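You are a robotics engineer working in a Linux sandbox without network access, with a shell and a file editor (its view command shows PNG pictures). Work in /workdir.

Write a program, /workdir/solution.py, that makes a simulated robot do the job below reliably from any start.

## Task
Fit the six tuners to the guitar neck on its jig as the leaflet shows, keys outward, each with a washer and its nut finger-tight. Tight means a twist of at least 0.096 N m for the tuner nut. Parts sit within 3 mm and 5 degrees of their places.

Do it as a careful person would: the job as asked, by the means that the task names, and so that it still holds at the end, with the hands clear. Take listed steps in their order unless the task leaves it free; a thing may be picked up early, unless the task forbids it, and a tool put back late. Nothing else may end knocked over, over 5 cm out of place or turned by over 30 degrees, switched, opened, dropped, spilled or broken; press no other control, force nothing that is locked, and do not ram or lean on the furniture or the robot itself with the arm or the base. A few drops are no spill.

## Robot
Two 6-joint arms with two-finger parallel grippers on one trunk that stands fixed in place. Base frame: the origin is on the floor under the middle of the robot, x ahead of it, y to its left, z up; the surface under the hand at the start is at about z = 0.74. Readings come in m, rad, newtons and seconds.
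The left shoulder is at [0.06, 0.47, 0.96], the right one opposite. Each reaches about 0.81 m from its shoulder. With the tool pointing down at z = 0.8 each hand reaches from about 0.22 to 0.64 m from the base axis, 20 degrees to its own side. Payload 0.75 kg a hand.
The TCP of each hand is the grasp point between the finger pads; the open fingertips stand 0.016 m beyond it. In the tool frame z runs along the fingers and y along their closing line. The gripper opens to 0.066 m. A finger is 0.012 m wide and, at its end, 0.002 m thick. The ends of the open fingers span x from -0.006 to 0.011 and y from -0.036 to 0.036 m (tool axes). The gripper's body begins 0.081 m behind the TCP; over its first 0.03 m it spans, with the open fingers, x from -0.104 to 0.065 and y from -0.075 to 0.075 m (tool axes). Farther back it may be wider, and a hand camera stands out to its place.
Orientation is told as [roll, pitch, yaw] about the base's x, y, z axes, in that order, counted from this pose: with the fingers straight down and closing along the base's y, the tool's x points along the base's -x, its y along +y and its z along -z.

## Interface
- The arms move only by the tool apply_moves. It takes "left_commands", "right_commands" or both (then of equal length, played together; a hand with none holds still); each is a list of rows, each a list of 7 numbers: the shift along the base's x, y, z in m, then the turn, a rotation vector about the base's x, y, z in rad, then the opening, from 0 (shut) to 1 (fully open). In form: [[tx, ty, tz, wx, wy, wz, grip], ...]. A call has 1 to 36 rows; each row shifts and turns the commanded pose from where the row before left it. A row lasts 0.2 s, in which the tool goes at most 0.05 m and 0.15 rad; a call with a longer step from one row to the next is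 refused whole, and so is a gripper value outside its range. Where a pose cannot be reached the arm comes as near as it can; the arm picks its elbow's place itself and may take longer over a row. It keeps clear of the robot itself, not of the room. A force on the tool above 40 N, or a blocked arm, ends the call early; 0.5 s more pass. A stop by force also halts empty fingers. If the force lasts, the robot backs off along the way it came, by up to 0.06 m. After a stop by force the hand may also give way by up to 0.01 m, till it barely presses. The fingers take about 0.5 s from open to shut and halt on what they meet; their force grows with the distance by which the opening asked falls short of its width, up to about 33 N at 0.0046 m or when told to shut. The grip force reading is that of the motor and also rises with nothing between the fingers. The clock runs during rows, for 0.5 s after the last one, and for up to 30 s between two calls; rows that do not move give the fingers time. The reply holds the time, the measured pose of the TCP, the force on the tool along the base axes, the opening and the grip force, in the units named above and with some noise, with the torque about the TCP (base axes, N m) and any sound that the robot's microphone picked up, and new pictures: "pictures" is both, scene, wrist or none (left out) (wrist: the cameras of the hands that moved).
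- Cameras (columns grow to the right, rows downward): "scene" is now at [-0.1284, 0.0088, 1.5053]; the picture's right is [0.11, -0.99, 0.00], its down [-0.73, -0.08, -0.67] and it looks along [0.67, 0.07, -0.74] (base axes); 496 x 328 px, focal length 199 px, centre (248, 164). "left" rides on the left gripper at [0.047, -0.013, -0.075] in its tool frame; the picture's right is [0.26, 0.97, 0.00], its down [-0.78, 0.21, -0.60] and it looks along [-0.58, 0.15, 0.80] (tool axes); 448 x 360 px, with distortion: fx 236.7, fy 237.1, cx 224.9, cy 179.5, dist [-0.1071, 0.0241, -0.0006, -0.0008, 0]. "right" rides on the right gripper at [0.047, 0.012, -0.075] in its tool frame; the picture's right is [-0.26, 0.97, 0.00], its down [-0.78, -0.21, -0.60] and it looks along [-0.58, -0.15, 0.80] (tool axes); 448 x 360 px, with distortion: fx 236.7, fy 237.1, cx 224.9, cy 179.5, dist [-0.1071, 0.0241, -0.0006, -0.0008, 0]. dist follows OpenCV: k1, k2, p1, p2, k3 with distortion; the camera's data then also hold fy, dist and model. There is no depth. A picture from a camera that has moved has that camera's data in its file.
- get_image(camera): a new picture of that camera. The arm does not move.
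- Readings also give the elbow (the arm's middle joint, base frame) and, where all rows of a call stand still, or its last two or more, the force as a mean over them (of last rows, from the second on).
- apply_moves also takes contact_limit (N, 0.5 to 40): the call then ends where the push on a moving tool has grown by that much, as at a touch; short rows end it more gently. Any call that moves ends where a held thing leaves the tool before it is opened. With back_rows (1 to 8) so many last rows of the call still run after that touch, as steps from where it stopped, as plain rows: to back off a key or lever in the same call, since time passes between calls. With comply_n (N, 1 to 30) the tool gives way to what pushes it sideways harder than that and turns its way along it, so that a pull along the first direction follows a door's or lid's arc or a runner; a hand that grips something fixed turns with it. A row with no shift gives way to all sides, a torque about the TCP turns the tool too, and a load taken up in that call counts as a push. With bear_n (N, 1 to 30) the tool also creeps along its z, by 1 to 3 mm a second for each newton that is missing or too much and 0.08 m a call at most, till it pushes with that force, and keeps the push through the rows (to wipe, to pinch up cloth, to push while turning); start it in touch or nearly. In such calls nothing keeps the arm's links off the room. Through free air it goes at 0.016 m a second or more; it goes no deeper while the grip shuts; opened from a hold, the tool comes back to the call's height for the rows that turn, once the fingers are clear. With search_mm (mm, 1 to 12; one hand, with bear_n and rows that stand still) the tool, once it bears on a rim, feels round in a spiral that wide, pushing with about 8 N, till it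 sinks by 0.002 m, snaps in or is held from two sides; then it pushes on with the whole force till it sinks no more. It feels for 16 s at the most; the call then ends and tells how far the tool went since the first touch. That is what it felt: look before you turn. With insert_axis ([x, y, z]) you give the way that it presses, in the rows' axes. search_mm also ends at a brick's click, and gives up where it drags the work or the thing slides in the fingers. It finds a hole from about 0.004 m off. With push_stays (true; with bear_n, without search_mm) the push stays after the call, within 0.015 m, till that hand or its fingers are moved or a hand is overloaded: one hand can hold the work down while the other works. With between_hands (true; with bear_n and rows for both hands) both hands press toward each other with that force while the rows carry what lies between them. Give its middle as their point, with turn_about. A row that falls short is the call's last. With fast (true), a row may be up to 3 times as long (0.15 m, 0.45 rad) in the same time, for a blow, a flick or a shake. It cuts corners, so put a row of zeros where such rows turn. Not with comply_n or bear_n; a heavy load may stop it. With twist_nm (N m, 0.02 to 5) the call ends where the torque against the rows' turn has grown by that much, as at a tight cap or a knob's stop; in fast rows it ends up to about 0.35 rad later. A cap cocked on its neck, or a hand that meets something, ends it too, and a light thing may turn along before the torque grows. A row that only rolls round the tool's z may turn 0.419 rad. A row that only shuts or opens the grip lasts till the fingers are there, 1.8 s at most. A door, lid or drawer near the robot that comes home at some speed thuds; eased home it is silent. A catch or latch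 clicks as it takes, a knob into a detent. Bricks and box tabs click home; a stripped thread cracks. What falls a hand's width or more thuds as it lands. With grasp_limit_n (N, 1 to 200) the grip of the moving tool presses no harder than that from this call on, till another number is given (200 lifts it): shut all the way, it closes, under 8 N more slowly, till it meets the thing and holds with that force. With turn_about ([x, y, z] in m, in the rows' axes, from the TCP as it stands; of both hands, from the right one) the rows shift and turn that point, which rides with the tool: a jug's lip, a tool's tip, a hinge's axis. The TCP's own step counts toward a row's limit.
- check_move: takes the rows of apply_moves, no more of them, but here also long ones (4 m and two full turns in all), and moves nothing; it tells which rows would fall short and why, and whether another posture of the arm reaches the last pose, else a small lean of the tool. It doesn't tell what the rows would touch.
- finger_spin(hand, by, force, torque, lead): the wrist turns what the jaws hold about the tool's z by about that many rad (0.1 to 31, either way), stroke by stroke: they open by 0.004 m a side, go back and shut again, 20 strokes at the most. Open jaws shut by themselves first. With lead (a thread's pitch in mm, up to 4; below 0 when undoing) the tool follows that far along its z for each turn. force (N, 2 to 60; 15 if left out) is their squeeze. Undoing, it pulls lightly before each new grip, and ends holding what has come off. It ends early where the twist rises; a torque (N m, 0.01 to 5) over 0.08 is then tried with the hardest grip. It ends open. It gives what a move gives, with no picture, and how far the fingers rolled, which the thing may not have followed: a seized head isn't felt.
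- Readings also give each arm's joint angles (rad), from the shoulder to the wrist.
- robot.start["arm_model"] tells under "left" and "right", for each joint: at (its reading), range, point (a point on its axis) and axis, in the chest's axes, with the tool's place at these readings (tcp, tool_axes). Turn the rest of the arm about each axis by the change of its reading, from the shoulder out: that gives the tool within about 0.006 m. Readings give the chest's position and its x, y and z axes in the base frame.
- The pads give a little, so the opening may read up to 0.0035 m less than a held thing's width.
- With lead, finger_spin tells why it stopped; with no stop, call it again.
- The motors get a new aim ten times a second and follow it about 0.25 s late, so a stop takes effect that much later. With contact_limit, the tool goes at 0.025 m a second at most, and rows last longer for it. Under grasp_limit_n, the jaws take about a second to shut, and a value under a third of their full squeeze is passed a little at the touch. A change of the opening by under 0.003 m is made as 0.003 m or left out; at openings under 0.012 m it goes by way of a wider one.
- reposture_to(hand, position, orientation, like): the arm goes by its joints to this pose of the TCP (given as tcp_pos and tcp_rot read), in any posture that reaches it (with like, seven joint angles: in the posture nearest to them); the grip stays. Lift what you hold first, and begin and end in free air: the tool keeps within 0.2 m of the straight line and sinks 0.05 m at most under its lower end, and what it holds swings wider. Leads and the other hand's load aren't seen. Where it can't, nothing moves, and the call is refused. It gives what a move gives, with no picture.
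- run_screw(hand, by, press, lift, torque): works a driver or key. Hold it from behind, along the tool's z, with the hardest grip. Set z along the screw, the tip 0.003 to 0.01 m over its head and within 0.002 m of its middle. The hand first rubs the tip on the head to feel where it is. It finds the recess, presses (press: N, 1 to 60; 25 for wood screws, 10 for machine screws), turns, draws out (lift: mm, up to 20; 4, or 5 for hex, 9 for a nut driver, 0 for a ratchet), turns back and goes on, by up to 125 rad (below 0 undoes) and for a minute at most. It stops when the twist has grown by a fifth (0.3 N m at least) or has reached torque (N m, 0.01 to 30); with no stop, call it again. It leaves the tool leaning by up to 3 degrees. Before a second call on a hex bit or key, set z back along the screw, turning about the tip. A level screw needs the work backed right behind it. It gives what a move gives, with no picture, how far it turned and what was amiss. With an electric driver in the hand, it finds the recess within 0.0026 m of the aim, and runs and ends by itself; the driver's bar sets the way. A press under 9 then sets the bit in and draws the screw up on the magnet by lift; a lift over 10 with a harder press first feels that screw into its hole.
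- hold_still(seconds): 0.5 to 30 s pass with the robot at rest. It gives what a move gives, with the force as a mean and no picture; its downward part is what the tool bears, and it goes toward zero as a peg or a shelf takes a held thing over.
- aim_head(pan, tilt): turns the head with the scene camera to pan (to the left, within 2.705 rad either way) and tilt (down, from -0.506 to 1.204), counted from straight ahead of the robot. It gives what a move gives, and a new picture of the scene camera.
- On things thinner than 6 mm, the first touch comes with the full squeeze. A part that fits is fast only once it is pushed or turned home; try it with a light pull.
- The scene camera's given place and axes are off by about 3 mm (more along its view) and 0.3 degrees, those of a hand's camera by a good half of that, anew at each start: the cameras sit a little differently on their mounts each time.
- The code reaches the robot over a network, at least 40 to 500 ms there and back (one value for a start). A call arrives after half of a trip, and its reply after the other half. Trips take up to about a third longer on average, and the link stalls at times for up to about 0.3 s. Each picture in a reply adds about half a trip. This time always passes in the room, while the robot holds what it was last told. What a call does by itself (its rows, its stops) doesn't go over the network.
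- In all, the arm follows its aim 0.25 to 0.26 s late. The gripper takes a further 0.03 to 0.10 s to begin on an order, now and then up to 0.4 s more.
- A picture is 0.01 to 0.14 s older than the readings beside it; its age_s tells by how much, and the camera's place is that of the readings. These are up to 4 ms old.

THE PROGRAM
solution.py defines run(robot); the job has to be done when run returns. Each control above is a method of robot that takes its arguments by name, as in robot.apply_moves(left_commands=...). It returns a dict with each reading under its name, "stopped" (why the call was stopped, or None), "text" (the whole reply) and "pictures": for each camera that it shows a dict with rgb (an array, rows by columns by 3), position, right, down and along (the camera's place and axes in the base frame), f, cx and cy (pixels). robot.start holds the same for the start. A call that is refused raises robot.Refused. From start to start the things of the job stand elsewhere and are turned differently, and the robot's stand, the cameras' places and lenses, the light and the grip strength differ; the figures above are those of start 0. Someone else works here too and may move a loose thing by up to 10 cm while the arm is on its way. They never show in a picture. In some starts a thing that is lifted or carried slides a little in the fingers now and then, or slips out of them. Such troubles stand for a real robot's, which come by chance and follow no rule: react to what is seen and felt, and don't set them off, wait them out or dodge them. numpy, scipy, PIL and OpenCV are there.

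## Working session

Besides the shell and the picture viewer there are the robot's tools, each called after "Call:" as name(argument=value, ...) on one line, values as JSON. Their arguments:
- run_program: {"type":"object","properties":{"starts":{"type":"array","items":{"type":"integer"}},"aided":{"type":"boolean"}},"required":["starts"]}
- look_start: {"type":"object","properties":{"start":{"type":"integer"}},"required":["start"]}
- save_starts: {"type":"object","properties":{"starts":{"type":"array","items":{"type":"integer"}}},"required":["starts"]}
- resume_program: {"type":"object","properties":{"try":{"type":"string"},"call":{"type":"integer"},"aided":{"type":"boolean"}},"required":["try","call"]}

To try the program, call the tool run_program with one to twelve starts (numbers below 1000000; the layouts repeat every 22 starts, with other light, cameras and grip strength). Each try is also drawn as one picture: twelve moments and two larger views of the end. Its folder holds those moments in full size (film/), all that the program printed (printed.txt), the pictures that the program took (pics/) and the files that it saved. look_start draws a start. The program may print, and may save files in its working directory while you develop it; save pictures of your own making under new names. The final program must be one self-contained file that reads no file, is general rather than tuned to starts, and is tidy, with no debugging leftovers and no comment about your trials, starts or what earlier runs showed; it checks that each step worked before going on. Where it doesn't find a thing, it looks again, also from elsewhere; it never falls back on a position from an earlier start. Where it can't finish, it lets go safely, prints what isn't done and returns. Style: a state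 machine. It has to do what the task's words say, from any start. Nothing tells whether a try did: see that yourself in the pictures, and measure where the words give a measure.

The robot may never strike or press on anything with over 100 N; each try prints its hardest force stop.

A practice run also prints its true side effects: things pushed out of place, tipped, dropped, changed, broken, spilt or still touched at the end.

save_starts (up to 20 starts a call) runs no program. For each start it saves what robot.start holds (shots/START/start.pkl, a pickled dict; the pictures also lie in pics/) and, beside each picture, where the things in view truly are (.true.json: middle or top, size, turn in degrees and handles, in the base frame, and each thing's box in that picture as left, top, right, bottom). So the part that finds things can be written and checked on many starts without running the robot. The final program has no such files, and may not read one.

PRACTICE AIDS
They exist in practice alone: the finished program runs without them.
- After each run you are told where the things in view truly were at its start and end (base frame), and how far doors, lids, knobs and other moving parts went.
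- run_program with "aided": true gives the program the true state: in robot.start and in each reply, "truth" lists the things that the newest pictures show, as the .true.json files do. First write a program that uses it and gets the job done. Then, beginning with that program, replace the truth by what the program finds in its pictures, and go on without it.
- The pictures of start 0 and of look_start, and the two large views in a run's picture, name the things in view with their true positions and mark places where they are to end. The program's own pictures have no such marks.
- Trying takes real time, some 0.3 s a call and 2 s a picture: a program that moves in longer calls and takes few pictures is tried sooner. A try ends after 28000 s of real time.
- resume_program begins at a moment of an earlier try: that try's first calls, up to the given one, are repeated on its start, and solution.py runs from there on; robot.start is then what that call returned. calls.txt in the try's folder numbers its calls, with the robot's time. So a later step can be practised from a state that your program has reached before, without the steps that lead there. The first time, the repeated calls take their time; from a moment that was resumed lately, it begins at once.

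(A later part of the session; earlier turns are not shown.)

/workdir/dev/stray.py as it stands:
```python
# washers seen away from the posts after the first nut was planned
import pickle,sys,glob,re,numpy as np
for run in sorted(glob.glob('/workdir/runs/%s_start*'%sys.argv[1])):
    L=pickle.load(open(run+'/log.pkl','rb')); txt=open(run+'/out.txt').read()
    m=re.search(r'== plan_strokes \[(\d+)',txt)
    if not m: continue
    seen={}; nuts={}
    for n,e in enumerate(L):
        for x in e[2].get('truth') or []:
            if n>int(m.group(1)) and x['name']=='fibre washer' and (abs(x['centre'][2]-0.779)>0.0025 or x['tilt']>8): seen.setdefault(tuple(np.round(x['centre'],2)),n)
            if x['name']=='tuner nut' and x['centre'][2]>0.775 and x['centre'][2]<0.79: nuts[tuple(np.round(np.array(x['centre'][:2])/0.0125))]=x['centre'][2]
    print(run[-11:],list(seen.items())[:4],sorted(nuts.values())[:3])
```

Call:
run_program(starts=[66,79,81,85,89,90,91,93,94,98,100,104], aided=true)

```text
start 66: the program ran to its end; ended at 4189 s after 2548 calls; force stops 0; side effects: none; picture: runs/060_start66/film.png
truly, at the start (base frame, m): guitar neck middle [0.379, 0.163, 0.754], turned -88.0 degrees; tuner middle [0.489, -0.468, 0.762], turned -85.0 degrees; fibre washer middle [0.582, -0.269, 0.761], turned -91.0 degrees; tuner middle [0.569, -0.462, 0.762], turned 33.0 degrees; fibre washer middle [0.616, -0.27, 0.761], turned -91.0 degrees; tuner middle [0.502, -0.208, 0.762], turned -17.0 degrees; fibre washer middle [0.65, -0.271, 0.761], turned -91.0 degrees; tuner middle [0.483, -0.285, 0.762], turned 69.0 degrees; fibre washer middle [0.581, -0.303, 0.761], turned -91.0 degrees; tuner middle [0.4, -0.276, 0.762], turned 143.0 degrees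; fibre washer middle [0.615, -0.304, 0.761], turned -91.0 degrees; tuner middle [0.72, -0.256, 0.762], turned 58.0 degrees; fibre washer middle [0.649, -0.305, 0.761], turned -91.0 degrees; tuner nut middle [0.58, -0.337, 0.763], turned -91.0 degrees; tuner nut middle [0.614, -0.338, 0.763], turned -91.0 degrees; tuner nut middle [0.648, -0.339, 0.763], turned -91.0 degrees
truly, at the end (base frame, m): guitar neck middle [0.543, 0.147, 0.778], turned -90.0 degrees; peg board middle [0.609, -0.327, 0.752], turned -90.0 degrees

start 79: the program ran to its end; ended at 1365 s after 794 calls; force stops 0; side effects: none; picture: runs/060_start79/film.png
truly, at the start (base frame, m): guitar neck middle [0.374, 0.273, 0.754], turned -89.0 degrees; tuner middle [0.448, -0.324, 0.762], turned 145.0 degrees; fibre washer middle [0.543, -0.132, 0.761], turned -106.0 degrees; tuner middle [0.356, -0.085, 0.762], turned 128.0 degrees; fibre washer middle [0.576, -0.141, 0.761], turned -106.0 degrees; tuner middle [0.381, -0.15, 0.762], turned 68.0 degrees; fibre washer middle [0.609, -0.151, 0.761], turned -106.0 degrees; tuner middle [0.45, 0.142, 0.762], turned 178.0 degrees; fibre washer middle [0.534, -0.165, 0.761], turned -106.0 degrees; tuner middle [0.627, 0.165, 0.762], turned -152.0 degrees; fibre washer middle [0.566, -0.174, 0.761], turned -106.0 degrees; tuner middle [0.653, -0.324, 0.762], turned -23.0 degrees; fibre washer middle [0.599, -0.184, 0.761], turned -106.0 degrees; tuner nut middle [0.524, -0.197, 0.763], turned -106.0 degrees; tuner nut middle [0.557, -0.207, 0.763], turned -106.0 degrees; tuner nut middle [0.59, -0.216, 0.763], turned -106.0 degrees
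truly, at the end (base frame, m): guitar neck middle [0.544, 0.247, 0.778], turned -90.0 degrees; tuner middle [0.583, 0.016, 0.774], turned 90.0 degrees; fibre washer middle [0.518, -0.022, 0.78], turned -140.0 degrees; tuner middle [0.583, -0.022, 0.774], turned 90.0 degrees; tuner middle [0.504, 0.016, 0.773], turned -90.0 degrees; tuner middle [0.583, 0.054, 0.774], turned 90.0 degrees; tuner middle [0.504, 0.054, 0.774], turned -90.0 degrees; tuner middle [0.504, -0.022, 0.774], turned -90.0 degrees

start 81: the program ran to its end; ended at 4141 s after 2358 calls; force stops 0; side effects: none; picture: runs/060_start81/film.png
truly, at the start (base frame, m): guitar neck middle [0.36, 0.385, 0.754], turned -99.0 degrees; tuner middle [0.425, -0.136, 0.762], turned -111.0 degrees; tuner middle [0.427, -0.206, 0.762], turned -158.0 degrees; tuner middle [0.279, -0.049, 0.762], turned 142.0 degrees; tuner middle [0.574, -0.027, 0.762], turned -25.0 degrees; fibre washer middle [0.529, -0.135, 0.761], turned -90.0 degrees; tuner middle [0.347, -0.166, 0.762], turned 58.0 degrees; tuner middle [0.682, -0.239, 0.762], turned 74.0 degrees
truly, at the end (base frame, m): guitar neck middle [0.494, 0.297, 0.778], turned -90.0 degrees; tuner middle [0.453, 0.104, 0.774], turned -91.0 degrees; fibre washer middle [0.518, 0.104, 0.779], turned -114.0 degrees; tuner middle [0.533, 0.065, 0.774], turned 89.0 degrees; fibre washer middle [0.518, 0.066, 0.779], turned -39.0 degrees; tuner middle [0.453, 0.066, 0.774], turned -92.0 degrees; fibre washer middle [0.468, 0.066, 0.779], turned -102.0 degrees; tuner middle [0.533, 0.103, 0.774], turned 89.0 degrees; fibre washer middle [0.468, 0.104, 0.779], turned -119.0 degrees; tuner middle [0.454, 0.028, 0.774],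 turned -90.0 degrees; fibre washer middle [0.469, 0.028, 0.779], turned -64.0 degrees; tuner nut middle [0.468, 0.028, 0.783], turned -154.0 degrees; tuner nut middle [0.468, 0.104, 0.783], turned -69.0 degrees; tuner nut middle [0.518, 0.066, 0.783], turned -75.0 degrees; tuner nut middle [0.518, 0.104, 0.783], turned -58.0 degrees; tuner nut middle [0.468, 0.066, 0.783], turned -48.0 degrees

start 85: the program ran to its end; ended at 1105 s after 754 calls; force stops 0; side effects: none; picture: runs/060_start85/film.png
truly, at the start (base frame, m): guitar neck middle [0.294, 0.297, 0.754], turned -89.0 degrees; tuner middle [0.331, -0.305, 0.762], turned -91.0 degrees; fibre washer middle [0.476, -0.144, 0.761], turned -98.0 degrees; tuner middle [0.34, -0.099, 0.762], turned -164.0 degrees; fibre washer middle [0.51, -0.149, 0.761], turned -98.0 degrees; tuner middle [0.248, -0.061, 0.762], turned -32.0 degrees; fibre washer middle [0.544, -0.153, 0.761], turned -98.0 degrees; tuner middle [0.403, -0.162, 0.762], turned -178.0 degrees; fibre washer middle [0.472, -0.178, 0.761], turned -98.0 degrees; tuner middle [0.676, -0.074, 0.762], turned -87.0 degrees; fibre washer middle [0.506, -0.182, 0.761], turned -98.0 degrees; tuner middle [0.3, -0.214, 0.762], turned -119.0 degrees; fibre washer middle [0.539, -0.187, 0.761], turned -98.0 degrees; tuner nut middle [0.467, -0.212, 0.763], turned -98.0 degrees; tuner nut middle [0.501, -0.216, 0.763], turned -98.0 degrees; tuner nut middle [0.535, -0.221, 0.763], turned -98.0 degrees
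truly, at the end (base frame, m): guitar neck middle [0.442, 0.247, 0.778], turned -90.0 degrees; tuner middle [0.404, 0.016, 0.774], turned -90.0 degrees; fibre washer middle [0.419, -0.022, 0.779], turned -82.0 degrees; tuner middle [0.483, -0.022, 0.774], turned 90.0 degrees; fibre washer middle [0.419, 0.07, 0.779], turned -8.0 degrees; tuner middle [0.482, 0.054, 0.774], turned 90.0 degrees; tuner middle [0.404, 0.054, 0.774], turned -90.0 degrees; fibre washer middle [0.419, 0.017, 0.779], turned 131.0 degrees; tuner middle [0.404, -0.022, 0.774], turned -90.0 degrees; fibre washer middle [0.468, -0.022, 0.779], turned -83.0 degrees; tuner middle [0.483, 0.016, 0.774], turned 90.0 degrees; tuner nut middle [0.467, -0.212, 0.763], turned -97.0 degrees; tuner nut middle [0.535, -0.221, 0.763], turned -97.0 degrees; tuner nut middle [0.463, -0.246, 0.763], turned -97.0 degrees; tuner nut middle [0.53, -0.254, 0.763], turned -97.0 degrees; peg board middle [0.503, -0.2, 0.752], turned -97.0 degrees

start 89: the program ran to its end; ended at 3329 s after 2144 calls; force stops 0; side effects: none; picture: runs/060_start89/film.png
truly, at the start (base frame, m): guitar neck middle [0.348, 0.151, 0.754], turned -93.0 degrees; tuner middle [0.695, -0.251, 0.762], turned 125.0 degrees; tuner middle [0.307, -0.289, 0.762], turned 9.0 degrees; tuner middle [0.409, -0.438, 0.762], turned 70.0 degrees; fibre washer middle [0.601, -0.184, 0.761], turned -91.0 degrees; tuner middle [0.365, -0.317, 0.762], turned 168.0 degrees; tuner middle [0.434, -0.366, 0.762], turned -119.0 degrees; fibre washer middle [0.566, -0.217, 0.761], turned -91.0 degrees; tuner middle [0.588, -0.389, 0.762], turned 11.0 degrees; fibre washer middle [0.6, -0.218, 0.761], turned -91.0 degrees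; tuner nut middle [0.531, -0.25, 0.763], turned -91.0 degrees; tuner nut middle [0.565, -0.251, 0.763], turned -91.0 degrees; tuner nut middle [0.599, -0.252, 0.763], turned -91.0 degrees; tuner nut middle [0.53, -0.284, 0.763], turned -91.0 degrees; tuner nut middle [0.564, -0.285, 0.763], turned -91.0 degrees; tuner nut middle [0.598, -0.286, 0.763], turned -91.0 degrees
truly, at the end (base frame, m): guitar neck middle [0.492, 0.196, 0.778], turned -90.0 degrees; tuner middle [0.453, -0.072, 0.774], turned -91.0 degrees; fibre washer middle [0.468, 0.004, 0.779], turned -81.0 degrees; tuner middle [0.454, 0.004, 0.774], turned -92.0 degrees; fibre washer middle [0.518, -0.072, 0.779], turned -54.0 degrees; tuner middle [0.453, -0.034, 0.774], turned -92.0 degrees; fibre washer middle [0.518, 0.004, 0.779], turned -11.0 degrees; tuner middle [0.532, 0.003, 0.774], turned 88.0 degrees; fibre washer middle [0.468, -0.034, 0.779], turned -88.0 degrees; tuner middle [0.533, -0.035, 0.774], turned 89.0 degrees; fibre washer middle [0.468, -0.072, 0.779], turned -88.0 degrees; fibre washer middle [0.518, -0.034, 0.779], turned -127.0 degrees; tuner nut middle [0.468, -0.034, 0.783], turned -99.0 degrees; tuner nut middle [0.518, -0.034, 0.783], turned -92.0 degrees; tuner nut middle [0.518, 0.004, 0.783], turned -53.0 degrees; tuner nut middle [0.468, -0.072, 0.783], turned 179.0 degrees

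start 90: the program ran to its end; ended at 3014 s after 2023 calls; force stops 0; side effects: none; picture: runs/060_start90/film.png
truly, at the start (base frame, m): guitar neck middle [0.283, 0.322, 0.754], turned -92.0 degrees; tuner middle [0.403, -0.177, 0.762], turned 25.0 degrees; tuner middle [0.564, -0.24, 0.762], turned -36.0 degrees; tuner middle [0.282, -0.197, 0.762], turned -92.0 degrees; tuner middle [0.386, -0.044, 0.762], turned -172.0 degrees; tuner middle [0.301, -0.072, 0.762], turned -109.0 degrees; tuner middle [0.681, -0.141, 0.762], turned 30.0 degrees; tuner leaflet middle [0.648, 0.236, 0.873], turned -79.0 degrees
truly, at the end (base frame, m): guitar neck middle [0.443, 0.347, 0.778], turned -90.0 degrees; tuner middle [0.404, 0.116, 0.774], turned -92.0 degrees; fibre washer middle [0.418, 0.154, 0.779], turned -170.0 degrees; tuner middle [0.482, 0.078, 0.774], turned 90.0 degrees; fibre washer middle [0.468, 0.154, 0.779], turned -173.0 degrees; tuner middle [0.482, 0.116, 0.774], turned 90.0 degrees; tuner middle [0.404, 0.154, 0.774], turned -90.0 degrees; fibre washer middle [0.468, 0.115, 0.779], turned 165.0 degrees; tuner middle [0.483, 0.154, 0.774], turned 88.0 degrees; tuner middle [0.404, 0.078, 0.774], turned -91.0 degrees; fibre washer middle [0.468, 0.078, 0.779], turned -151.0 degrees; tuner nut middle [0.468, 0.154, 0.783], turned -180.0 degrees; tuner nut middle [0.468, 0.078, 0.783], turned -75.0 degrees

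start 91: the program ran to its end; ended at 4368 s after 2600 calls; force stops 0; side effects: none; picture: runs/060_start91/film.png
truly, at the start (base frame, m): guitar neck middle [0.329, 0.247, 0.754], turned -87.0 degrees; tuner middle [0.5, -0.215, 0.762], turned -131.0 degrees; fibre washer middle [0.624, -0.213, 0.761], turned -119.0 degrees; tuner middle [0.37, -0.218, 0.762], turned -21.0 degrees; fibre washer middle [0.653, -0.229, 0.761], turned -119.0 degrees; tuner middle [0.341, -0.141, 0.762], turned 159.0 degrees; fibre washer middle [0.683, -0.246, 0.761], turned -119.0 degrees; tuner middle [0.393, -0.29, 0.762], turned -32.0 degrees; fibre washer middle [0.607, -0.243, 0.761], turned -119.0 degrees; tuner middle [0.483, -0.365, 0.762], turned -168.0 degrees; fibre washer middle [0.637, -0.259, 0.761], turned -119.0 degrees; tuner middle [0.422, -0.395, 0.762], turned -156.0 degrees; tuner nut middle [0.591, -0.272, 0.763], turned -119.0 degrees; tuner nut middle [0.62, -0.289, 0.763], turned -119.0 degrees; tuner nut middle [0.65, -0.305, 0.763], turned -119.0 degrees; tuner nut middle [0.574, -0.302, 0.763], turned -119.0 degrees
truly, at the end (base frame, m): guitar neck middle [0.494, 0.196, 0.78], turned -90.0 degrees; tuner middle [0.458, -0.061, 0.778], turned -141.0 degrees; fibre washer middle [0.468, 0.004, 0.783], turned -179.0 degrees; tuner middle [0.454, -0.03, 0.778], turned -105.0 degrees; tuner middle [0.532, 0.003, 0.774], turned 88.0 degrees; fibre washer middle [0.518, 0.004, 0.783], turned -55.0 degrees; tuner middle [0.454, 0.006, 0.777], turned -97.0 degrees; fibre washer middle [0.467, -0.072, 0.783], turned 122.0 degrees; fibre washer middle [0.468, -0.034, 0.783], turned 112.0 degrees; tuner middle [0.531, -0.04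, 0.778], turned 69.0 degrees; fibre washer middle [0.517, -0.035, 0.783], turned -147.0 degrees; tuner nut middle [0.467, -0.072, 0.787], turned 161.0 degrees; tuner nut middle [0.468, -0.033, 0.787], turned -158.0 degrees; tuner nut middle [0.468, 0.004, 0.787], turned -165.0 degrees; tuner nut middle [0.517, -0.035, 0.787], turned -128.0 degrees; tuner nut middle [0.518, 0.004, 0.787], turned 11.0 degrees

start 93: the program ran to its end; ended at 3495 s after 1707 calls; force stops 0; side effects: none; picture: runs/060_start93/film.png
truly, at the start (base frame, m): guitar neck middle [0.292, 0.199, 0.754], turned -93.0 degrees; tuner middle [0.687, -0.204, 0.762], turned 50.0 degrees; fibre washer middle [0.483, -0.224, 0.761], turned -98.0 degrees; tuner middle [0.566, -0.026, 0.762], turned 162.0 degrees; fibre washer middle [0.517, -0.229, 0.761], turned -98.0 degrees; tuner middle [0.478, -0.448, 0.762], turned -65.0 degrees; fibre washer middle [0.55, -0.234, 0.761], turned -98.0 degrees; tuner middle [0.416, -0.462, 0.762], turned 158.0 degrees; fibre washer middle [0.478, -0.258, 0.761], turned -98.0 degrees; tuner middle [0.266, -0.191, 0.762], turned -96.0 degrees; fibre washer middle [0.512, -0.263, 0.761], turned -98.0 degrees; tuner middle [0.266, -0.324, 0.762], turned 155.0 degrees; fibre washer middle [0.546, -0.268, 0.761], turned -98.0 degrees; tuner nut middle [0.473, -0.292, 0.763], turned -98.0 degrees; tuner nut middle [0.507, -0.296, 0.763], turned -98.0 degrees; tuner nut middle [0.541, -0.301, 0.763], turned -98.0 degrees
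truly, at the end (base frame, m): guitar neck middle [0.444, 0.147, 0.778], turned -90.0 degrees; fibre washer middle [0.468, -0.122, 0.779], turned 132.0 degrees; tuner middle [0.404, -0.084, 0.774], turned -92.0 degrees; fibre washer middle [0.418, -0.084, 0.779], turned 143.0 degrees; tuner middle [0.482, -0.047, 0.774], turned 88.0 degrees; fibre washer middle [0.469, -0.084, 0.779], turned -83.0 degrees; tuner middle [0.403, -0.046, 0.774], turned -91.0 degrees; fibre washer middle [0.469, -0.046, 0.779], turned 48.0 degrees; tuner middle [0.483, -0.084, 0.774], turned 89.0 degrees; fibre washer middle [0.418, -0.122, 0.779], turned 143.0 degrees; tuner middle [0.482, -0.122, 0.774], turned 90.0 degrees; fibre washer middle [0.418, -0.046, 0.779], turned 133.0 degrees; tuner nut middle [0.468, -0.122, 0.783], turned -178.0 degrees; tuner nut middle [0.418, -0.084, 0.783], turned 178.0 degrees; tuner nut middle [0.418, -0.046, 0.783], turned 81.0 degrees; tuner nut middle [0.418, -0.122, 0.783], turned 163.0 degrees

start 94: the program ran to its end; ended at 2002 s after 1305 calls; force stops 0; side effects: none; picture: runs/060_start94/film.png
truly, at the start (base frame, m): guitar neck middle [0.235, 0.383, 0.754], turned -90.0 degrees; fibre washer middle [0.455, -0.08, 0.761], turned -88.0 degrees; tuner middle [0.277, 0.006, 0.762], turned -173.0 degrees; fibre washer middle [0.489, -0.079, 0.761], turned -88.0 degrees; tuner middle [0.23, -0.174, 0.762], turned -79.0 degrees; fibre washer middle [0.523, -0.078, 0.761], turned -88.0 degrees; tuner middle [0.216, -0.278, 0.762], turned -74.0 degrees; fibre washer middle [0.456, -0.114, 0.761], turned -88.0 degrees; tuner middle [0.227, -0.095, 0.762], turned -86.0 degrees; fibre washer middle [0.49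, -0.113, 0.761], turned -88.0 degrees; tuner middle [0.603, -0.084, 0.762], turned -3.0 degrees; fibre washer middle [0.524, -0.112, 0.761], turned -88.0 degrees; tuner nut middle [0.457, -0.148, 0.763], turned -88.0 degrees; tuner nut middle [0.491, -0.147, 0.763], turned -88.0 degrees; tuner nut middle [0.525, -0.145, 0.763], turned -88.0 degrees; tuner nut middle [0.459, -0.182, 0.763], turned -88.0 degrees
truly, at the end (base frame, m): guitar neck middle [0.393, 0.346, 0.778], turned -90.0 degrees; tuner middle [0.353, 0.154, 0.774], turned -90.0 degrees; fibre washer middle [0.368, 0.154, 0.779], turned -159.0 degrees; tuner middle [0.353, 0.116, 0.774], turned -90.0 degrees; fibre washer middle [0.367, 0.078, 0.779], turned -84.0 degrees; tuner middle [0.432, 0.078, 0.774], turned 91.0 degrees; tuner middle [0.432, 0.116, 0.774], turned 90.0 degrees; fibre washer middle [0.417, 0.077, 0.779], turned -109.0 degrees; tuner middle [0.353, 0.078, 0.774], turned -90.0 degrees; tuner leaflet middle [0.611, 0.325, 0.873], turned -74.0 degrees

start 98: the program ran to its end; ended at 3050 s after 1469 calls; force stops 0; side effects: none; picture: runs/060_start98/film.png
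truly, at the start (base frame, m): guitar neck middle [0.227, 0.4, 0.754], turned -87.0 degrees; tuner middle [0.496, 0.077, 0.762], turned -12.0 degrees; fibre washer middle [0.501, -0.086, 0.761], turned -63.0 degrees; tuner middle [0.246, -0.141, 0.762], turned 138.0 degrees; fibre washer middle [0.531, -0.071, 0.761], turned -63.0 degrees; tuner middle [0.354, -0.146, 0.762], turned -164.0 degrees; fibre washer middle [0.562, -0.056, 0.761], turned -63.0 degrees; tuner middle [0.354, -0.214, 0.762], turned 136.0 degrees; fibre washer middle [0.516, -0.117, 0.761], turned -63.0 degrees; tuner middle [0.242, -0.216, 0.762], turned -148.0 degrees; fibre washer middle [0.546, -0.102, 0.761], turned -63.0 degrees; tuner middle [0.39, -0.052, 0.762], turned -136.0 degrees; fibre washer middle [0.577, -0.086, 0.761], turned -63.0 degrees; tuner nut middle [0.531, -0.147, 0.763], turned -63.0 degrees; tuner nut middle [0.562, -0.132, 0.763], turned -63.0 degrees; tuner nut middle [0.592, -0.117, 0.763], turned -63.0 degrees
truly, at the end (base frame, m): guitar neck middle [0.392, 0.347, 0.778], turned -90.0 degrees; tuner middle [0.432, 0.153, 0.774], turned 88.0 degrees; fibre washer middle [0.418, 0.154, 0.779], turned -176.0 degrees; fibre washer middle [0.418, 0.078, 0.779], turned -9.0 degrees; tuner middle [0.433, 0.078, 0.774], turned 90.0 degrees; fibre washer middle [0.368, 0.154, 0.779], turned -8.0 degrees; fibre washer middle [0.418, 0.116, 0.779], turned 28.0 degrees; tuner middle [0.433, 0.116, 0.774], turned 90.0 degrees; tuner middle [0.354, 0.154, 0.774], turned -91.0 degrees; tuner nut middle [0.418, 0.116, 0.783], turned -109.0 degrees; tuner nut middle [0.418, 0.078, 0.783], turned -51.0 degrees; tuner nut middle [0.368, 0.154, 0.783], turned -71.0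 degrees; tuner nut middle [0.418, 0.154, 0.783], turned -118.0 degrees; tuner leaflet middle [0.658, 0.325, 0.873], turned -98.0 degrees

start 100: the program ran to its end; ended at 900 s after 546 calls; force stops 0; side effects: none; picture: runs/060_start100/film.png
truly, at the start (base frame, m): guitar neck middle [0.264, 0.281, 0.754], turned -90.0 degrees; tuner middle [0.288, -0.153, 0.762], turned 168.0 degrees; fibre washer middle [0.539, -0.152, 0.761], turned -93.0 degrees; tuner middle [0.348, -0.222, 0.762], turned -84.0 degrees; fibre washer middle [0.573, -0.154, 0.761], turned -93.0 degrees; tuner middle [0.35, -0.304, 0.762], turned 136.0 degrees; fibre washer middle [0.607, -0.156, 0.761], turned -93.0 degrees; tuner middle [0.265, -0.282, 0.762], turned 62.0 degrees; fibre washer middle [0.538, -0.186, 0.761], turned -93.0 degrees; tuner middle [0.581, -0.007, 0.762], turned 139.0 degrees; fibre washer middle [0.571, -0.188, 0.761], turned -93.0 degrees; tuner middle [0.594, -0.37, 0.762], turned -144.0 degrees; fibre washer middle [0.605, -0.19, 0.761], turned -93.0 degrees; tuner nut middle [0.536, -0.22, 0.763], turned -93.0 degrees; tuner nut middle [0.57, -0.222, 0.763], turned -93.0 degrees; tuner nut middle [0.603, -0.224, 0.763], turned -93.0 degrees
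truly, at the end (base frame, m): guitar neck middle [0.442, 0.247, 0.778], turned -90.0 degrees; tuner middle [0.482, 0.054, 0.774], turned 90.0 degrees; tuner middle [0.482, 0.016, 0.774], turned 90.0 degrees; tuner middle [0.404, 0.054, 0.774], turned -90.0 degrees; tuner middle [0.483, -0.022, 0.774], turned 90.0 degrees; tuner middle [0.404, -0.022, 0.774], turned -90.0 degrees; tuner middle [0.404, 0.016, 0.774], turned -90.0 degrees; tuner nut middle [0.603, -0.224, 0.763], turned -93.0 degrees

start 104: the program ran to its end; ended at 1102 s after 571 calls; force stops 1, the hardest at 44 N; side effects: none; picture: runs/060_start104/film.png
truly, at the start (base frame, m): guitar neck middle [0.346, 0.233, 0.754], turned -94.0 degrees; tuner middle [0.617, 0.016, 0.762], turned 4.0 degrees; fibre washer middle [0.587, -0.229, 0.761], turned -102.0 degrees; tuner middle [0.444, -0.303, 0.762], turned -16.0 degrees; fibre washer middle [0.62, -0.235, 0.761], turned -102.0 degrees; tuner middle [0.392, -0.331, 0.762], turned 8.0 degrees; fibre washer middle [0.653, -0.242, 0.761], turned -102.0 degrees; tuner middle [0.364, -0.169, 0.762], turned -151.0 degrees; fibre washer middle [0.58, -0.262, 0.761], turned -102.0 degrees; tuner middle [0.424, -0.244, 0.762], turned -73.0 degrees; fibre washer middle [0.613, -0.269, 0.761], turned -102.0 degrees; tuner middle [0.609, -0.101, 0.762], turned -40.0 degrees; fibre washer middle [0.647, -0.276, 0.761], turned -102.0 degrees; tuner nut middle [0.573, -0.295, 0.763], turned -102.0 degrees; tuner nut middle [0.606, -0.302, 0.763], turned -102.0 degrees; tuner nut middle [0.64, -0.309, 0.763], turned -102.0 degrees
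truly, at the end (base frame, m): guitar neck middle [0.346, 0.233, 0.754], turned -94.0 degrees; tuner middle [0.454, -0.034, 0.774], turned -90.0 degrees; fibre washer middle [0.587, -0.229, 0.761], turned -102.0 degrees; tuner middle [0.532, -0.072, 0.774], turned 89.0 degrees; fibre washer middle [0.62, -0.235, 0.761], turned -102.0 degrees; tuner middle [0.454, 0.004, 0.774], turned -90.0 degrees; tuner middle [0.533, -0.034, 0.774], turned 90.0 degrees; fibre washer middle [0.58, -0.262, 0.761], turned -102.0 degrees; tuner middle [0.532, 0.004, 0.774], turned 90.0 degrees; tuner middle [0.651, -0.059, 0.764], turned -24.0 degrees; peg board middle [0.61, -0.285, 0.752], turned -102.0 degrees
```

```bash
cd /workdir/dev && N=3 python3 rep.py 60 2>&1 | cut -c1-170 | head -70; grep -H "Not finished\|Not done\|Error\|Interrupt" ../runs/060_*/out.txt | cut -c8-230; python3 stray.py 060 | sed 's/np.float64//g' | cut -c1-160
```

```text
#### 060_start100 last: finish [545] | pickT 9 seat 7 down 2 neck 1 1 ring 1 chkW 0 plans 0 chkN 0 strokes 0
   pick_tuner [71] | tuner not at its place
   place_ring [382] |  [383] apply_moves stopped: stopped in row 6 (right hand): the held thing left the tool; the commanded pose is now the measured 
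   place_ring [382] | !! TROUBLE Lost a part slipped out of the fingers 383
#### 060_start104 last: finish [570] | pickT 11 seat 8 down 5 neck 0 0 ring 0 chkW 0 plans 0 chkN 0 strokes 0
   set_tuner_down [139] |  [144] apply_moves stopped: stopped in row 1 (right hand): the force on the tool passed its limit at 44 N (the readings are 
   set_tuner_down [139] | !! TROUBLE Trouble the hand met something 144
   pick_tuner [294] | tuner not at its place ...+3
#### 060_start66 last: finish [2547] | pickT 10 seat 9 down 4 neck 1 1 ring 12 chkW 6 plans 7 chkN 24 strokes 189
   grip_nut [1201] |  [1209] apply_moves stopped: stopped in row 1 (right hand): the held thing left the tool; the commanded pose is now the measured 
   grip_nut [1201] | !! TROUBLE Lost a part slipped out of the fingers 1209
   turn_nut [1708] |  [1709] apply_moves stopped: stopped in row 4 (right hand): the held thing left the tool; the commanded pose is now the measured 
#### 060_start79 last: finish [793] | pickT 13 seat 12 down 7 neck 1 1 ring 2 chkW 2 plans 0 chkN 0 strokes 0
#### 060_start81 last: finish [2357] | pickT 10 seat 6 down 3 neck 1 1 ring 12 chkW 6 plans 6 chkN 24 strokes 142
   pick_tuner [232] | tuner not at its place
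   turn_nut [1028] |  [1029] apply_moves stopped: stopped in row 4 (left hand): the held thing left the tool; the commanded pose is now the measured o
   turn_nut [1410] |  [1412] apply_moves stopped: stopped in row 4 (left hand): the held thing left the tool; the commanded pose is now the measured o ...+2
#### 060_start85 last: finish [753] | pickT 7 seat 6 down 1 neck 1 1 ring 6 chkW 5 plans 0 chkN 0 strokes 0
   place_ring [497] |  [517] apply_moves stopped: stopped in row 1 (right hand): the held thing left the tool; the commanded pose is now the measured 
   place_ring [497] | !! TROUBLE Lost a part slipped out of the fingers 517
   recover [517] |  [518] apply_moves stopped: stopped in row 1 (right hand): the held thing left the tool; the commanded pose is now the measured one ...+12
#### 060_start89 last: finish [2143] | pickT 8 seat 7 down 2 neck 1 1 ring 12 chkW 6 plans 6 chkN 36 strokes 162
   turn_nut [1568] |  [1571] apply_moves stopped: stopped in row 4 (left hand): the held thing left the tool; the commanded pose is now the measured o
   turn_nut [1583] |  [1584] apply_moves stopped: stopped in row 3 (left hand): the held thing left the tool; the commanded pose is now the measured o
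   turn_nut [1605] |  [1606] apply_moves stopped: stopped in row 4 (left hand): the held thing left the tool; the commanded pose is now the measured o ...+8
#### 060_start90 last: finish [2022] | pickT 11 seat 10 down 5 neck 1 1 ring 10 chkW 6 plans 7 chkN 71 strokes 66
   turn_nut [1642] |  [1643] apply_moves stopped: stopped in row 3 (left hand): the held thing left the tool; the commanded pose is now the measured o
   grip_nut [1665] |  [1669] apply_moves stopped: stopped in row 1 (left hand): the held thing left the tool; the commanded pose is now the measured o
   grip_nut [1665] | !! TROUBLE Lost a part slipped out of the fingers 1669 ...+11
#### 060_start91 last: grip_nut [2599] | pickT 15 seat 14 down 8 neck 1 1 ring 12 chkW 6 plans 8 chkN 46 strokes 151
   pick_tuner [183] | tuner not at its place
   grip_nut [1141] |  [1143] apply_moves stopped: stopped in row 1 (right hand): the held thing left the tool; the commanded pose is now the measured 
   grip_nut [1141] | !! TROUBLE Lost a part slipped out of the fingers 1143 ...+8
#### 060_start93 last: finish [1706] | pickT 11 seat 10 down 5 neck 1 1 ring 12 chkW 6 plans 6 chkN 21 strokes 74
#### 060_start94 last: finish [1304] | pickT 16 seat 14 down 11 neck 1 1 ring 8 chkW 6 plans 0 chkN 0 strokes 0
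   set_tuner_down [557] |  [558] apply_moves stopped: stopped in row 7 (right hand): the held thing left the tool; the commanded pose is now the measu
   set_tuner_down [557] | !! TROUBLE Lost a part slipped out of the fingers 558
#### 060_start98 last: finish [1468] | pickT 9 seat 7 down 2 neck 1 1 ring 12 chkW 6 plans 6 chkN 18 strokes 66
   pick_tuner [101] | tuner not at its place
/060_start100/out.txt:Not finished: a washer is lost, and look_again was tried too often. Still to be done: 0 tuners into their pockets, 6 washers, 6 nuts.
/060_start104/out.txt:Not finished: a tuner is lost, and look_again was tried too often. Still to be done: 1 tuners into their pockets, the neck onto them, 6 washers, 6 nuts.
/060_start79/out.txt:Not finished: a washer is lost, and look_again was tried too often. Still to be done: 0 tuners into their pockets, 5 washers, 6 nuts.
/060_start85/out.txt:Not finished: no hand can bring a washer to its post, and recover was tried too often. Still to be done: 0 tuners into their pockets, 1 washers, 6 nuts.
/060_start90/out.txt:Not finished: a part slipped out of the fingers, and check_nut was tried too often. Still to be done: 0 tuners into their pockets, 0 washers, 3 nuts.
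/060_start91/out.txt:    if len(s.log)>CAP[0] or s.stops>CAP[1]: raise KeyboardInterrupt('cap')
/060_start91/out.txt:KeyboardInterrupt: cap
/060_start94/out.txt:Not finished: a washer is lost, and look_again was tried too often. Still to be done: 0 tuners into their pockets, 1 washers, 6 nuts.
060_start66 [] [0.783, 0.783, 0.783]
060_start81 [] [0.783, 0.783, 0.783]
060_start89 [] [0.783, 0.783, 0.783]
060_start90 [] [0.776, 0.783, 0.783]
060_start91 [(((0.47), (0.0), (0.78)), 1099), (((0.47), (-0.07), (0.78)), 1099), (((0.47), (-0.03), (0.78)), 1099), (((0.52), (-0.07), (0.78)), 1108)] [0.785, 0
060_start93 [(((0.47), (-0.12), (0.78)), 1444), (((0.47), (-0.08), (0.78)), 1444), (((0.47), (-0.05), (0.78)), 1444)] [0.783, 0.783, 0.783]
060_start98 [] [0.783, 0.783, 0.783]
```

```bash
cd /workdir/dev; ls; ls runs | tail -15; wc -l src/*; cat b.sh; cat devtail.py
```

```text
D.pkl
a1.py
a10.py
a11.py
a12.py
a2.py
a3.py
a4.py
a5.py
a6.py
a7.py
a8.py
a9.py
arm0.py
b.sh
b1.py
c1.py
c10.py
c11.py
c12.py
c13.py
c14.py
c15.py
c16.py
c2.py
c3.py
c4.py
c5.py
c6.py
c7.py
c8.py
c9.py
checks.pkl
d1.py
d10.py
d11.py
d12.py
d2.py
d3.py
d4.py
d5.py
d6.py
d7.py
d8.py
d9.py
devtail.py
e.py
e1.py
e10.py
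e11.py
e12.py
e13.py
e14.py
e15.py
e16.py
e17.py
e2.py
e3.py
e4.py
e5.py
e6.py
e7.py
e8.py
e9.py
ed.py
f.sh
f1.py
f2.py
f3.py
f4.py
f5.py
fetch.pkl
g1.py
geo.py
h1.py
inhand.pkl
k1.pkl
k1.py
k2.pkl
k2.py
k3.py
kin.py
lay.pkl
lay.py
lg.py
main.py
main2.py
main3.py
mainT.py
mont.py
mv.py
n1.py
n2.py
n3.py
n4.py
off.py
p.sh
p1.py
par.py
plot.py
poses.pkl
pre.py
pre2.py
q.sh
r1.py
r2.py
r3.py
rep.py
s1.py
s2.py
s3.py
slides.py
src
src_051
src_052
src_055
src_056
src_057
src_059
st.py
stray.py
t1.py
t10.py
t11.py
t12.py
t13.py
t2.py
t3.py
t4.py
t5.py
t6.py
t7.py
t8.pkl
t8.py
t9.py
top.pkl
ts.py
u1.py
u2.py
vis0.py
w1.py
w10.py
w11.py
w12.py
w13.py
w14.py
w15.py
w1v.py
w2.py
w3.py
w4.py
w5.py
w6.py
w7.py
w8.py
w9.py
wa.py
x1.py
x1a.py
x1b.py
x1c.py
x1d.py
x1e.py
x2.py
x2a.py
x2b.py
x2c.py
x2d.py
x2e.py
x2f.py
x3.py
x3a.py
x3b.py
x3c.py
x3d.py
x3e.py
x3f.py
x4.pkl
x4.py
x4a.py
x4b.py
x4c.py
x4d.py
x4e.py
x5.py
x6.py
xlib.py
y1.py
y10.py
y11.py
y12.py
y13.py
y14.py
y15.py
y16.py
y17.py
y18.py
y19.py
y2.py
y3.py
y5.py
y6.py
y7.py
y8.py
y9.py
z1.py
z2.py
   166 src/00_base.py
    53 src/05_gripper.py
   269 src/10_hand.py
   188 src/20_view.py
   102 src/30_fingers_plate.py
   188 src/40_tuner.py
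    43 src/45_neck.py
   166 src/50_board.py
    64 src/60_room.py
   245 src/70_job.py
   301 src/71_tuners.py
   131 src/72_neck.py
   221 src/74_rings.py
   137 src/76_nuts.py
    33 src/80_recover.py
     6 src/90_run.py
  2313 total
#!/bin/bash
# ./b.sh [-r run call]... files...
cd /workdir/dev; R="import base64"
while [ "$1" = "-r" ]; do R="$R
"$(python3 -c "
import base64;print('RESUMES.append((%d,base64.b64decode(%r)))'%($3,base64.b64encode(open('/workdir/runs/$2/ck/$3.pkl','rb').read()).decode()))"); shift 3; done
(cat src/*.py devtail.py; echo "$R"; cat "$@") > ../solution.py; python3 -m py_compile ../solution.py


# ---- development only
import pickle, time, sys, os, traceback
np.set_printoptions(suppress=True, linewidth=200, precision=2, legacy='1.25')
CAP=[2600,25]
class Logged:
    def __init__(s, robot, base=0):
        s.r = robot; s.start = robot.start; s.Refused = robot.Refused; s.log = [('start', {}, robot.start)]; s.last=robot.start; s.base=base; s.stops=0
    @property
    def n(s): return s.base+len(s.log)-1
    def __getattr__(s, n):
        if n.startswith('__'): raise AttributeError(n)
        def f(**k):
            if len(s.log)>CAP[0] or s.stops>CAP[1]: raise KeyboardInterrupt('cap')
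            o = getattr(s.r, n)(**k); s.log.append((n, k, o))
            if 'time' in o: s.last=o
            if o.get('stopped') and 'torque' not in o['stopped']: s.stops+=1
            if o.get('stopped'): print('   [%d] %s stopped: %s' % (s.n, n, o['stopped'][:130]))
            extra=[l[:170] for l in o.get('text','').split('\n') if any(w in l for w in ('sound','heard','click','thud','crack','left the','out of reach'))]
            if extra: print('   [%d]' % s.n, extra)
            return o
        return f
    def save(s, n='log.pkl'): pickle.dump(s.log, open(n, 'wb'))
VIEWS=[]
trace=print
_look=Hand.look
def look(self):
    v=_look(self); v.n=len(self.robot.log)-1
    VIEWS.append(dict(n=v.n,hand=self.name,pose=v.pose,tool=v.tool,joints=v.joints,opening=v.opening,tag=TAG[0])); return v
Hand.look=look
TAG=[None]
class _P(pickle.Pickler):
    def persistent_id(s,o):
        if isinstance(o,Logged): return 'robot'
class _U(pickle.Unpickler):
    def persistent_load(s,i): return s.robot
    def find_class(s,m,n):
        return globals()[n] if n in globals() and isinstance(globals()[n],type) and globals()[n].__module__==Job.__module__ else super().find_class(m,n)
def plain(o):
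    if isinstance(o,Logged): return ('@robot',)
    if isinstance(o,Counter): return ('@counter',dict(o))
    if isinstance(o,Hand): return ('@hand',o.name)
    if isinstance(o,Kind): return ('@ring',o.name)
    if type(o) in (list,tuple): return type(o)(plain(x) for x in o)
    if type(o) is dict: return {k:plain(x) for k,x in o.items()}
    if type(o).__module__==Job.__module__: return ('@obj',type(o).__name__,plain(vars(o)))
    return o
def unplain(o,job):
    if type(o) is tuple and o and isinstance(o[0],str):
        if o[0]=='@robot': return job.robot
        if o[0]=='@counter': return Counter(o[1])
        if o[0]=='@ring': return WASHER if o[1]=='washer' else NUT
        if o[0]=='@hand': return job.H[o[1]]
        if o[0]=='@obj': x=globals()[o[1]].__new__(globals()[o[1]]); vars(x).update(unplain(o[2],job)); return x
    if type(o) in (list,tuple): return type(o)(unplain(x,job) for x in o)
    if type(o) is dict: return {k:unplain(x,job) for k,x in o.items()}
    return o
def checkpoint(job,name):
    os.makedirs('ck',exist_ok=True)
    hands={h.name:plain({k:v for k,v in vars(h).items() if k!='reply'}) for h in job.hands}
    pickle.dump((name,hands,plain({k:v for k,v in vars(job).items() if k not in ('H','trouble')})),open('ck/%d.pkl'%job.robot.n,'wb'))
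def restore(robot,blob):
    name,hands,state=pickle.loads(blob); job=Job.__new__(Job); job.robot=robot; job.H={h:Hand.__new__(Hand) for h in hands}
    for h in hands: vars(job.H[h]).update(unplain(hands[h],job))
    job.trouble=None; vars(job).update(unplain(state,job)); room=job.room
    vars(room).setdefault('tuners_checked',True); vars(room).setdefault('leaflet_shape',LEAFLET_SHAPES[0]); vars(job).setdefault('stroke_opening',0.03); vars(job).setdefault('failed_strays',[])
    if not hasattr(room,'rings'):
        room.rings=[Ring(k,k.pegs[i]) for k in (WASHER,NUT) for i in room.full_pegs[k.name]]; room.set_board(room.board)
    if isinstance(getattr(job,'ring',None),Ring):
        job.ring=next((r for r in room.rings if r.pose is not None and np.allclose(r.pose,job.ring.pose)),job.ring)
    return job,name
RESUMES=[]
STOP_AT=None
def truths(robot,name):
    for e in robot.log[::-1]:
        if e[2].get('truth'): return [t for t in e[2]['truth'] if t['name']==name]
    return []
def truth_near(robot,kind,T,r=0.015):
    return [(t['centre'],t['tilt']) for t in truths(robot,'fibre washer' if kind is WASHER else 'tuner nut') if norm(t['centre'][:2]-T[:2,3])<r]
def dev(f):
    def run(robot):
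        def off(r):
            hs=pickle.loads(r[1])[1]
            return sum(abs(hs[h]['joints'][k]-robot.start[h+'_joint angles'][j]) for h in hs for k,j in ((1,1),(2,3)))
        RESUME=min(RESUMES,key=off) if len(RESUMES)>1 else RESUMES[0] if RESUMES else None
        robot=Logged(robot,RESUME[0] if RESUME else 0)
        out=sys.stdout; sys.stdout=open('out.txt','w',buffering=1)
        try:
            if RESUME: job,name=restore(robot,RESUME[1])
            else: job,name=Job(robot),'find_things'
            f(job,name)
        except BaseException:
            traceback.print_exc(file=sys.stdout)
        finally: robot.save(); pickle.dump(VIEWS,open('views.pkl','wb'))
    return run
def drive(job,name,until=None):
    state=getattr(job,name)
    while state and state.__name__!=until:
        TAG[0]=state.__name__; checkpoint(job,state.__name__); print('== %s [%d]'%(state.__name__,job.robot.n))
        state=job.step(state)
    if state: checkpoint(job,state.__name__); print('== %s [%d] (held)'%(state.__name__,job.robot.n))ls: cannot access 'runs': No such file or directory
```

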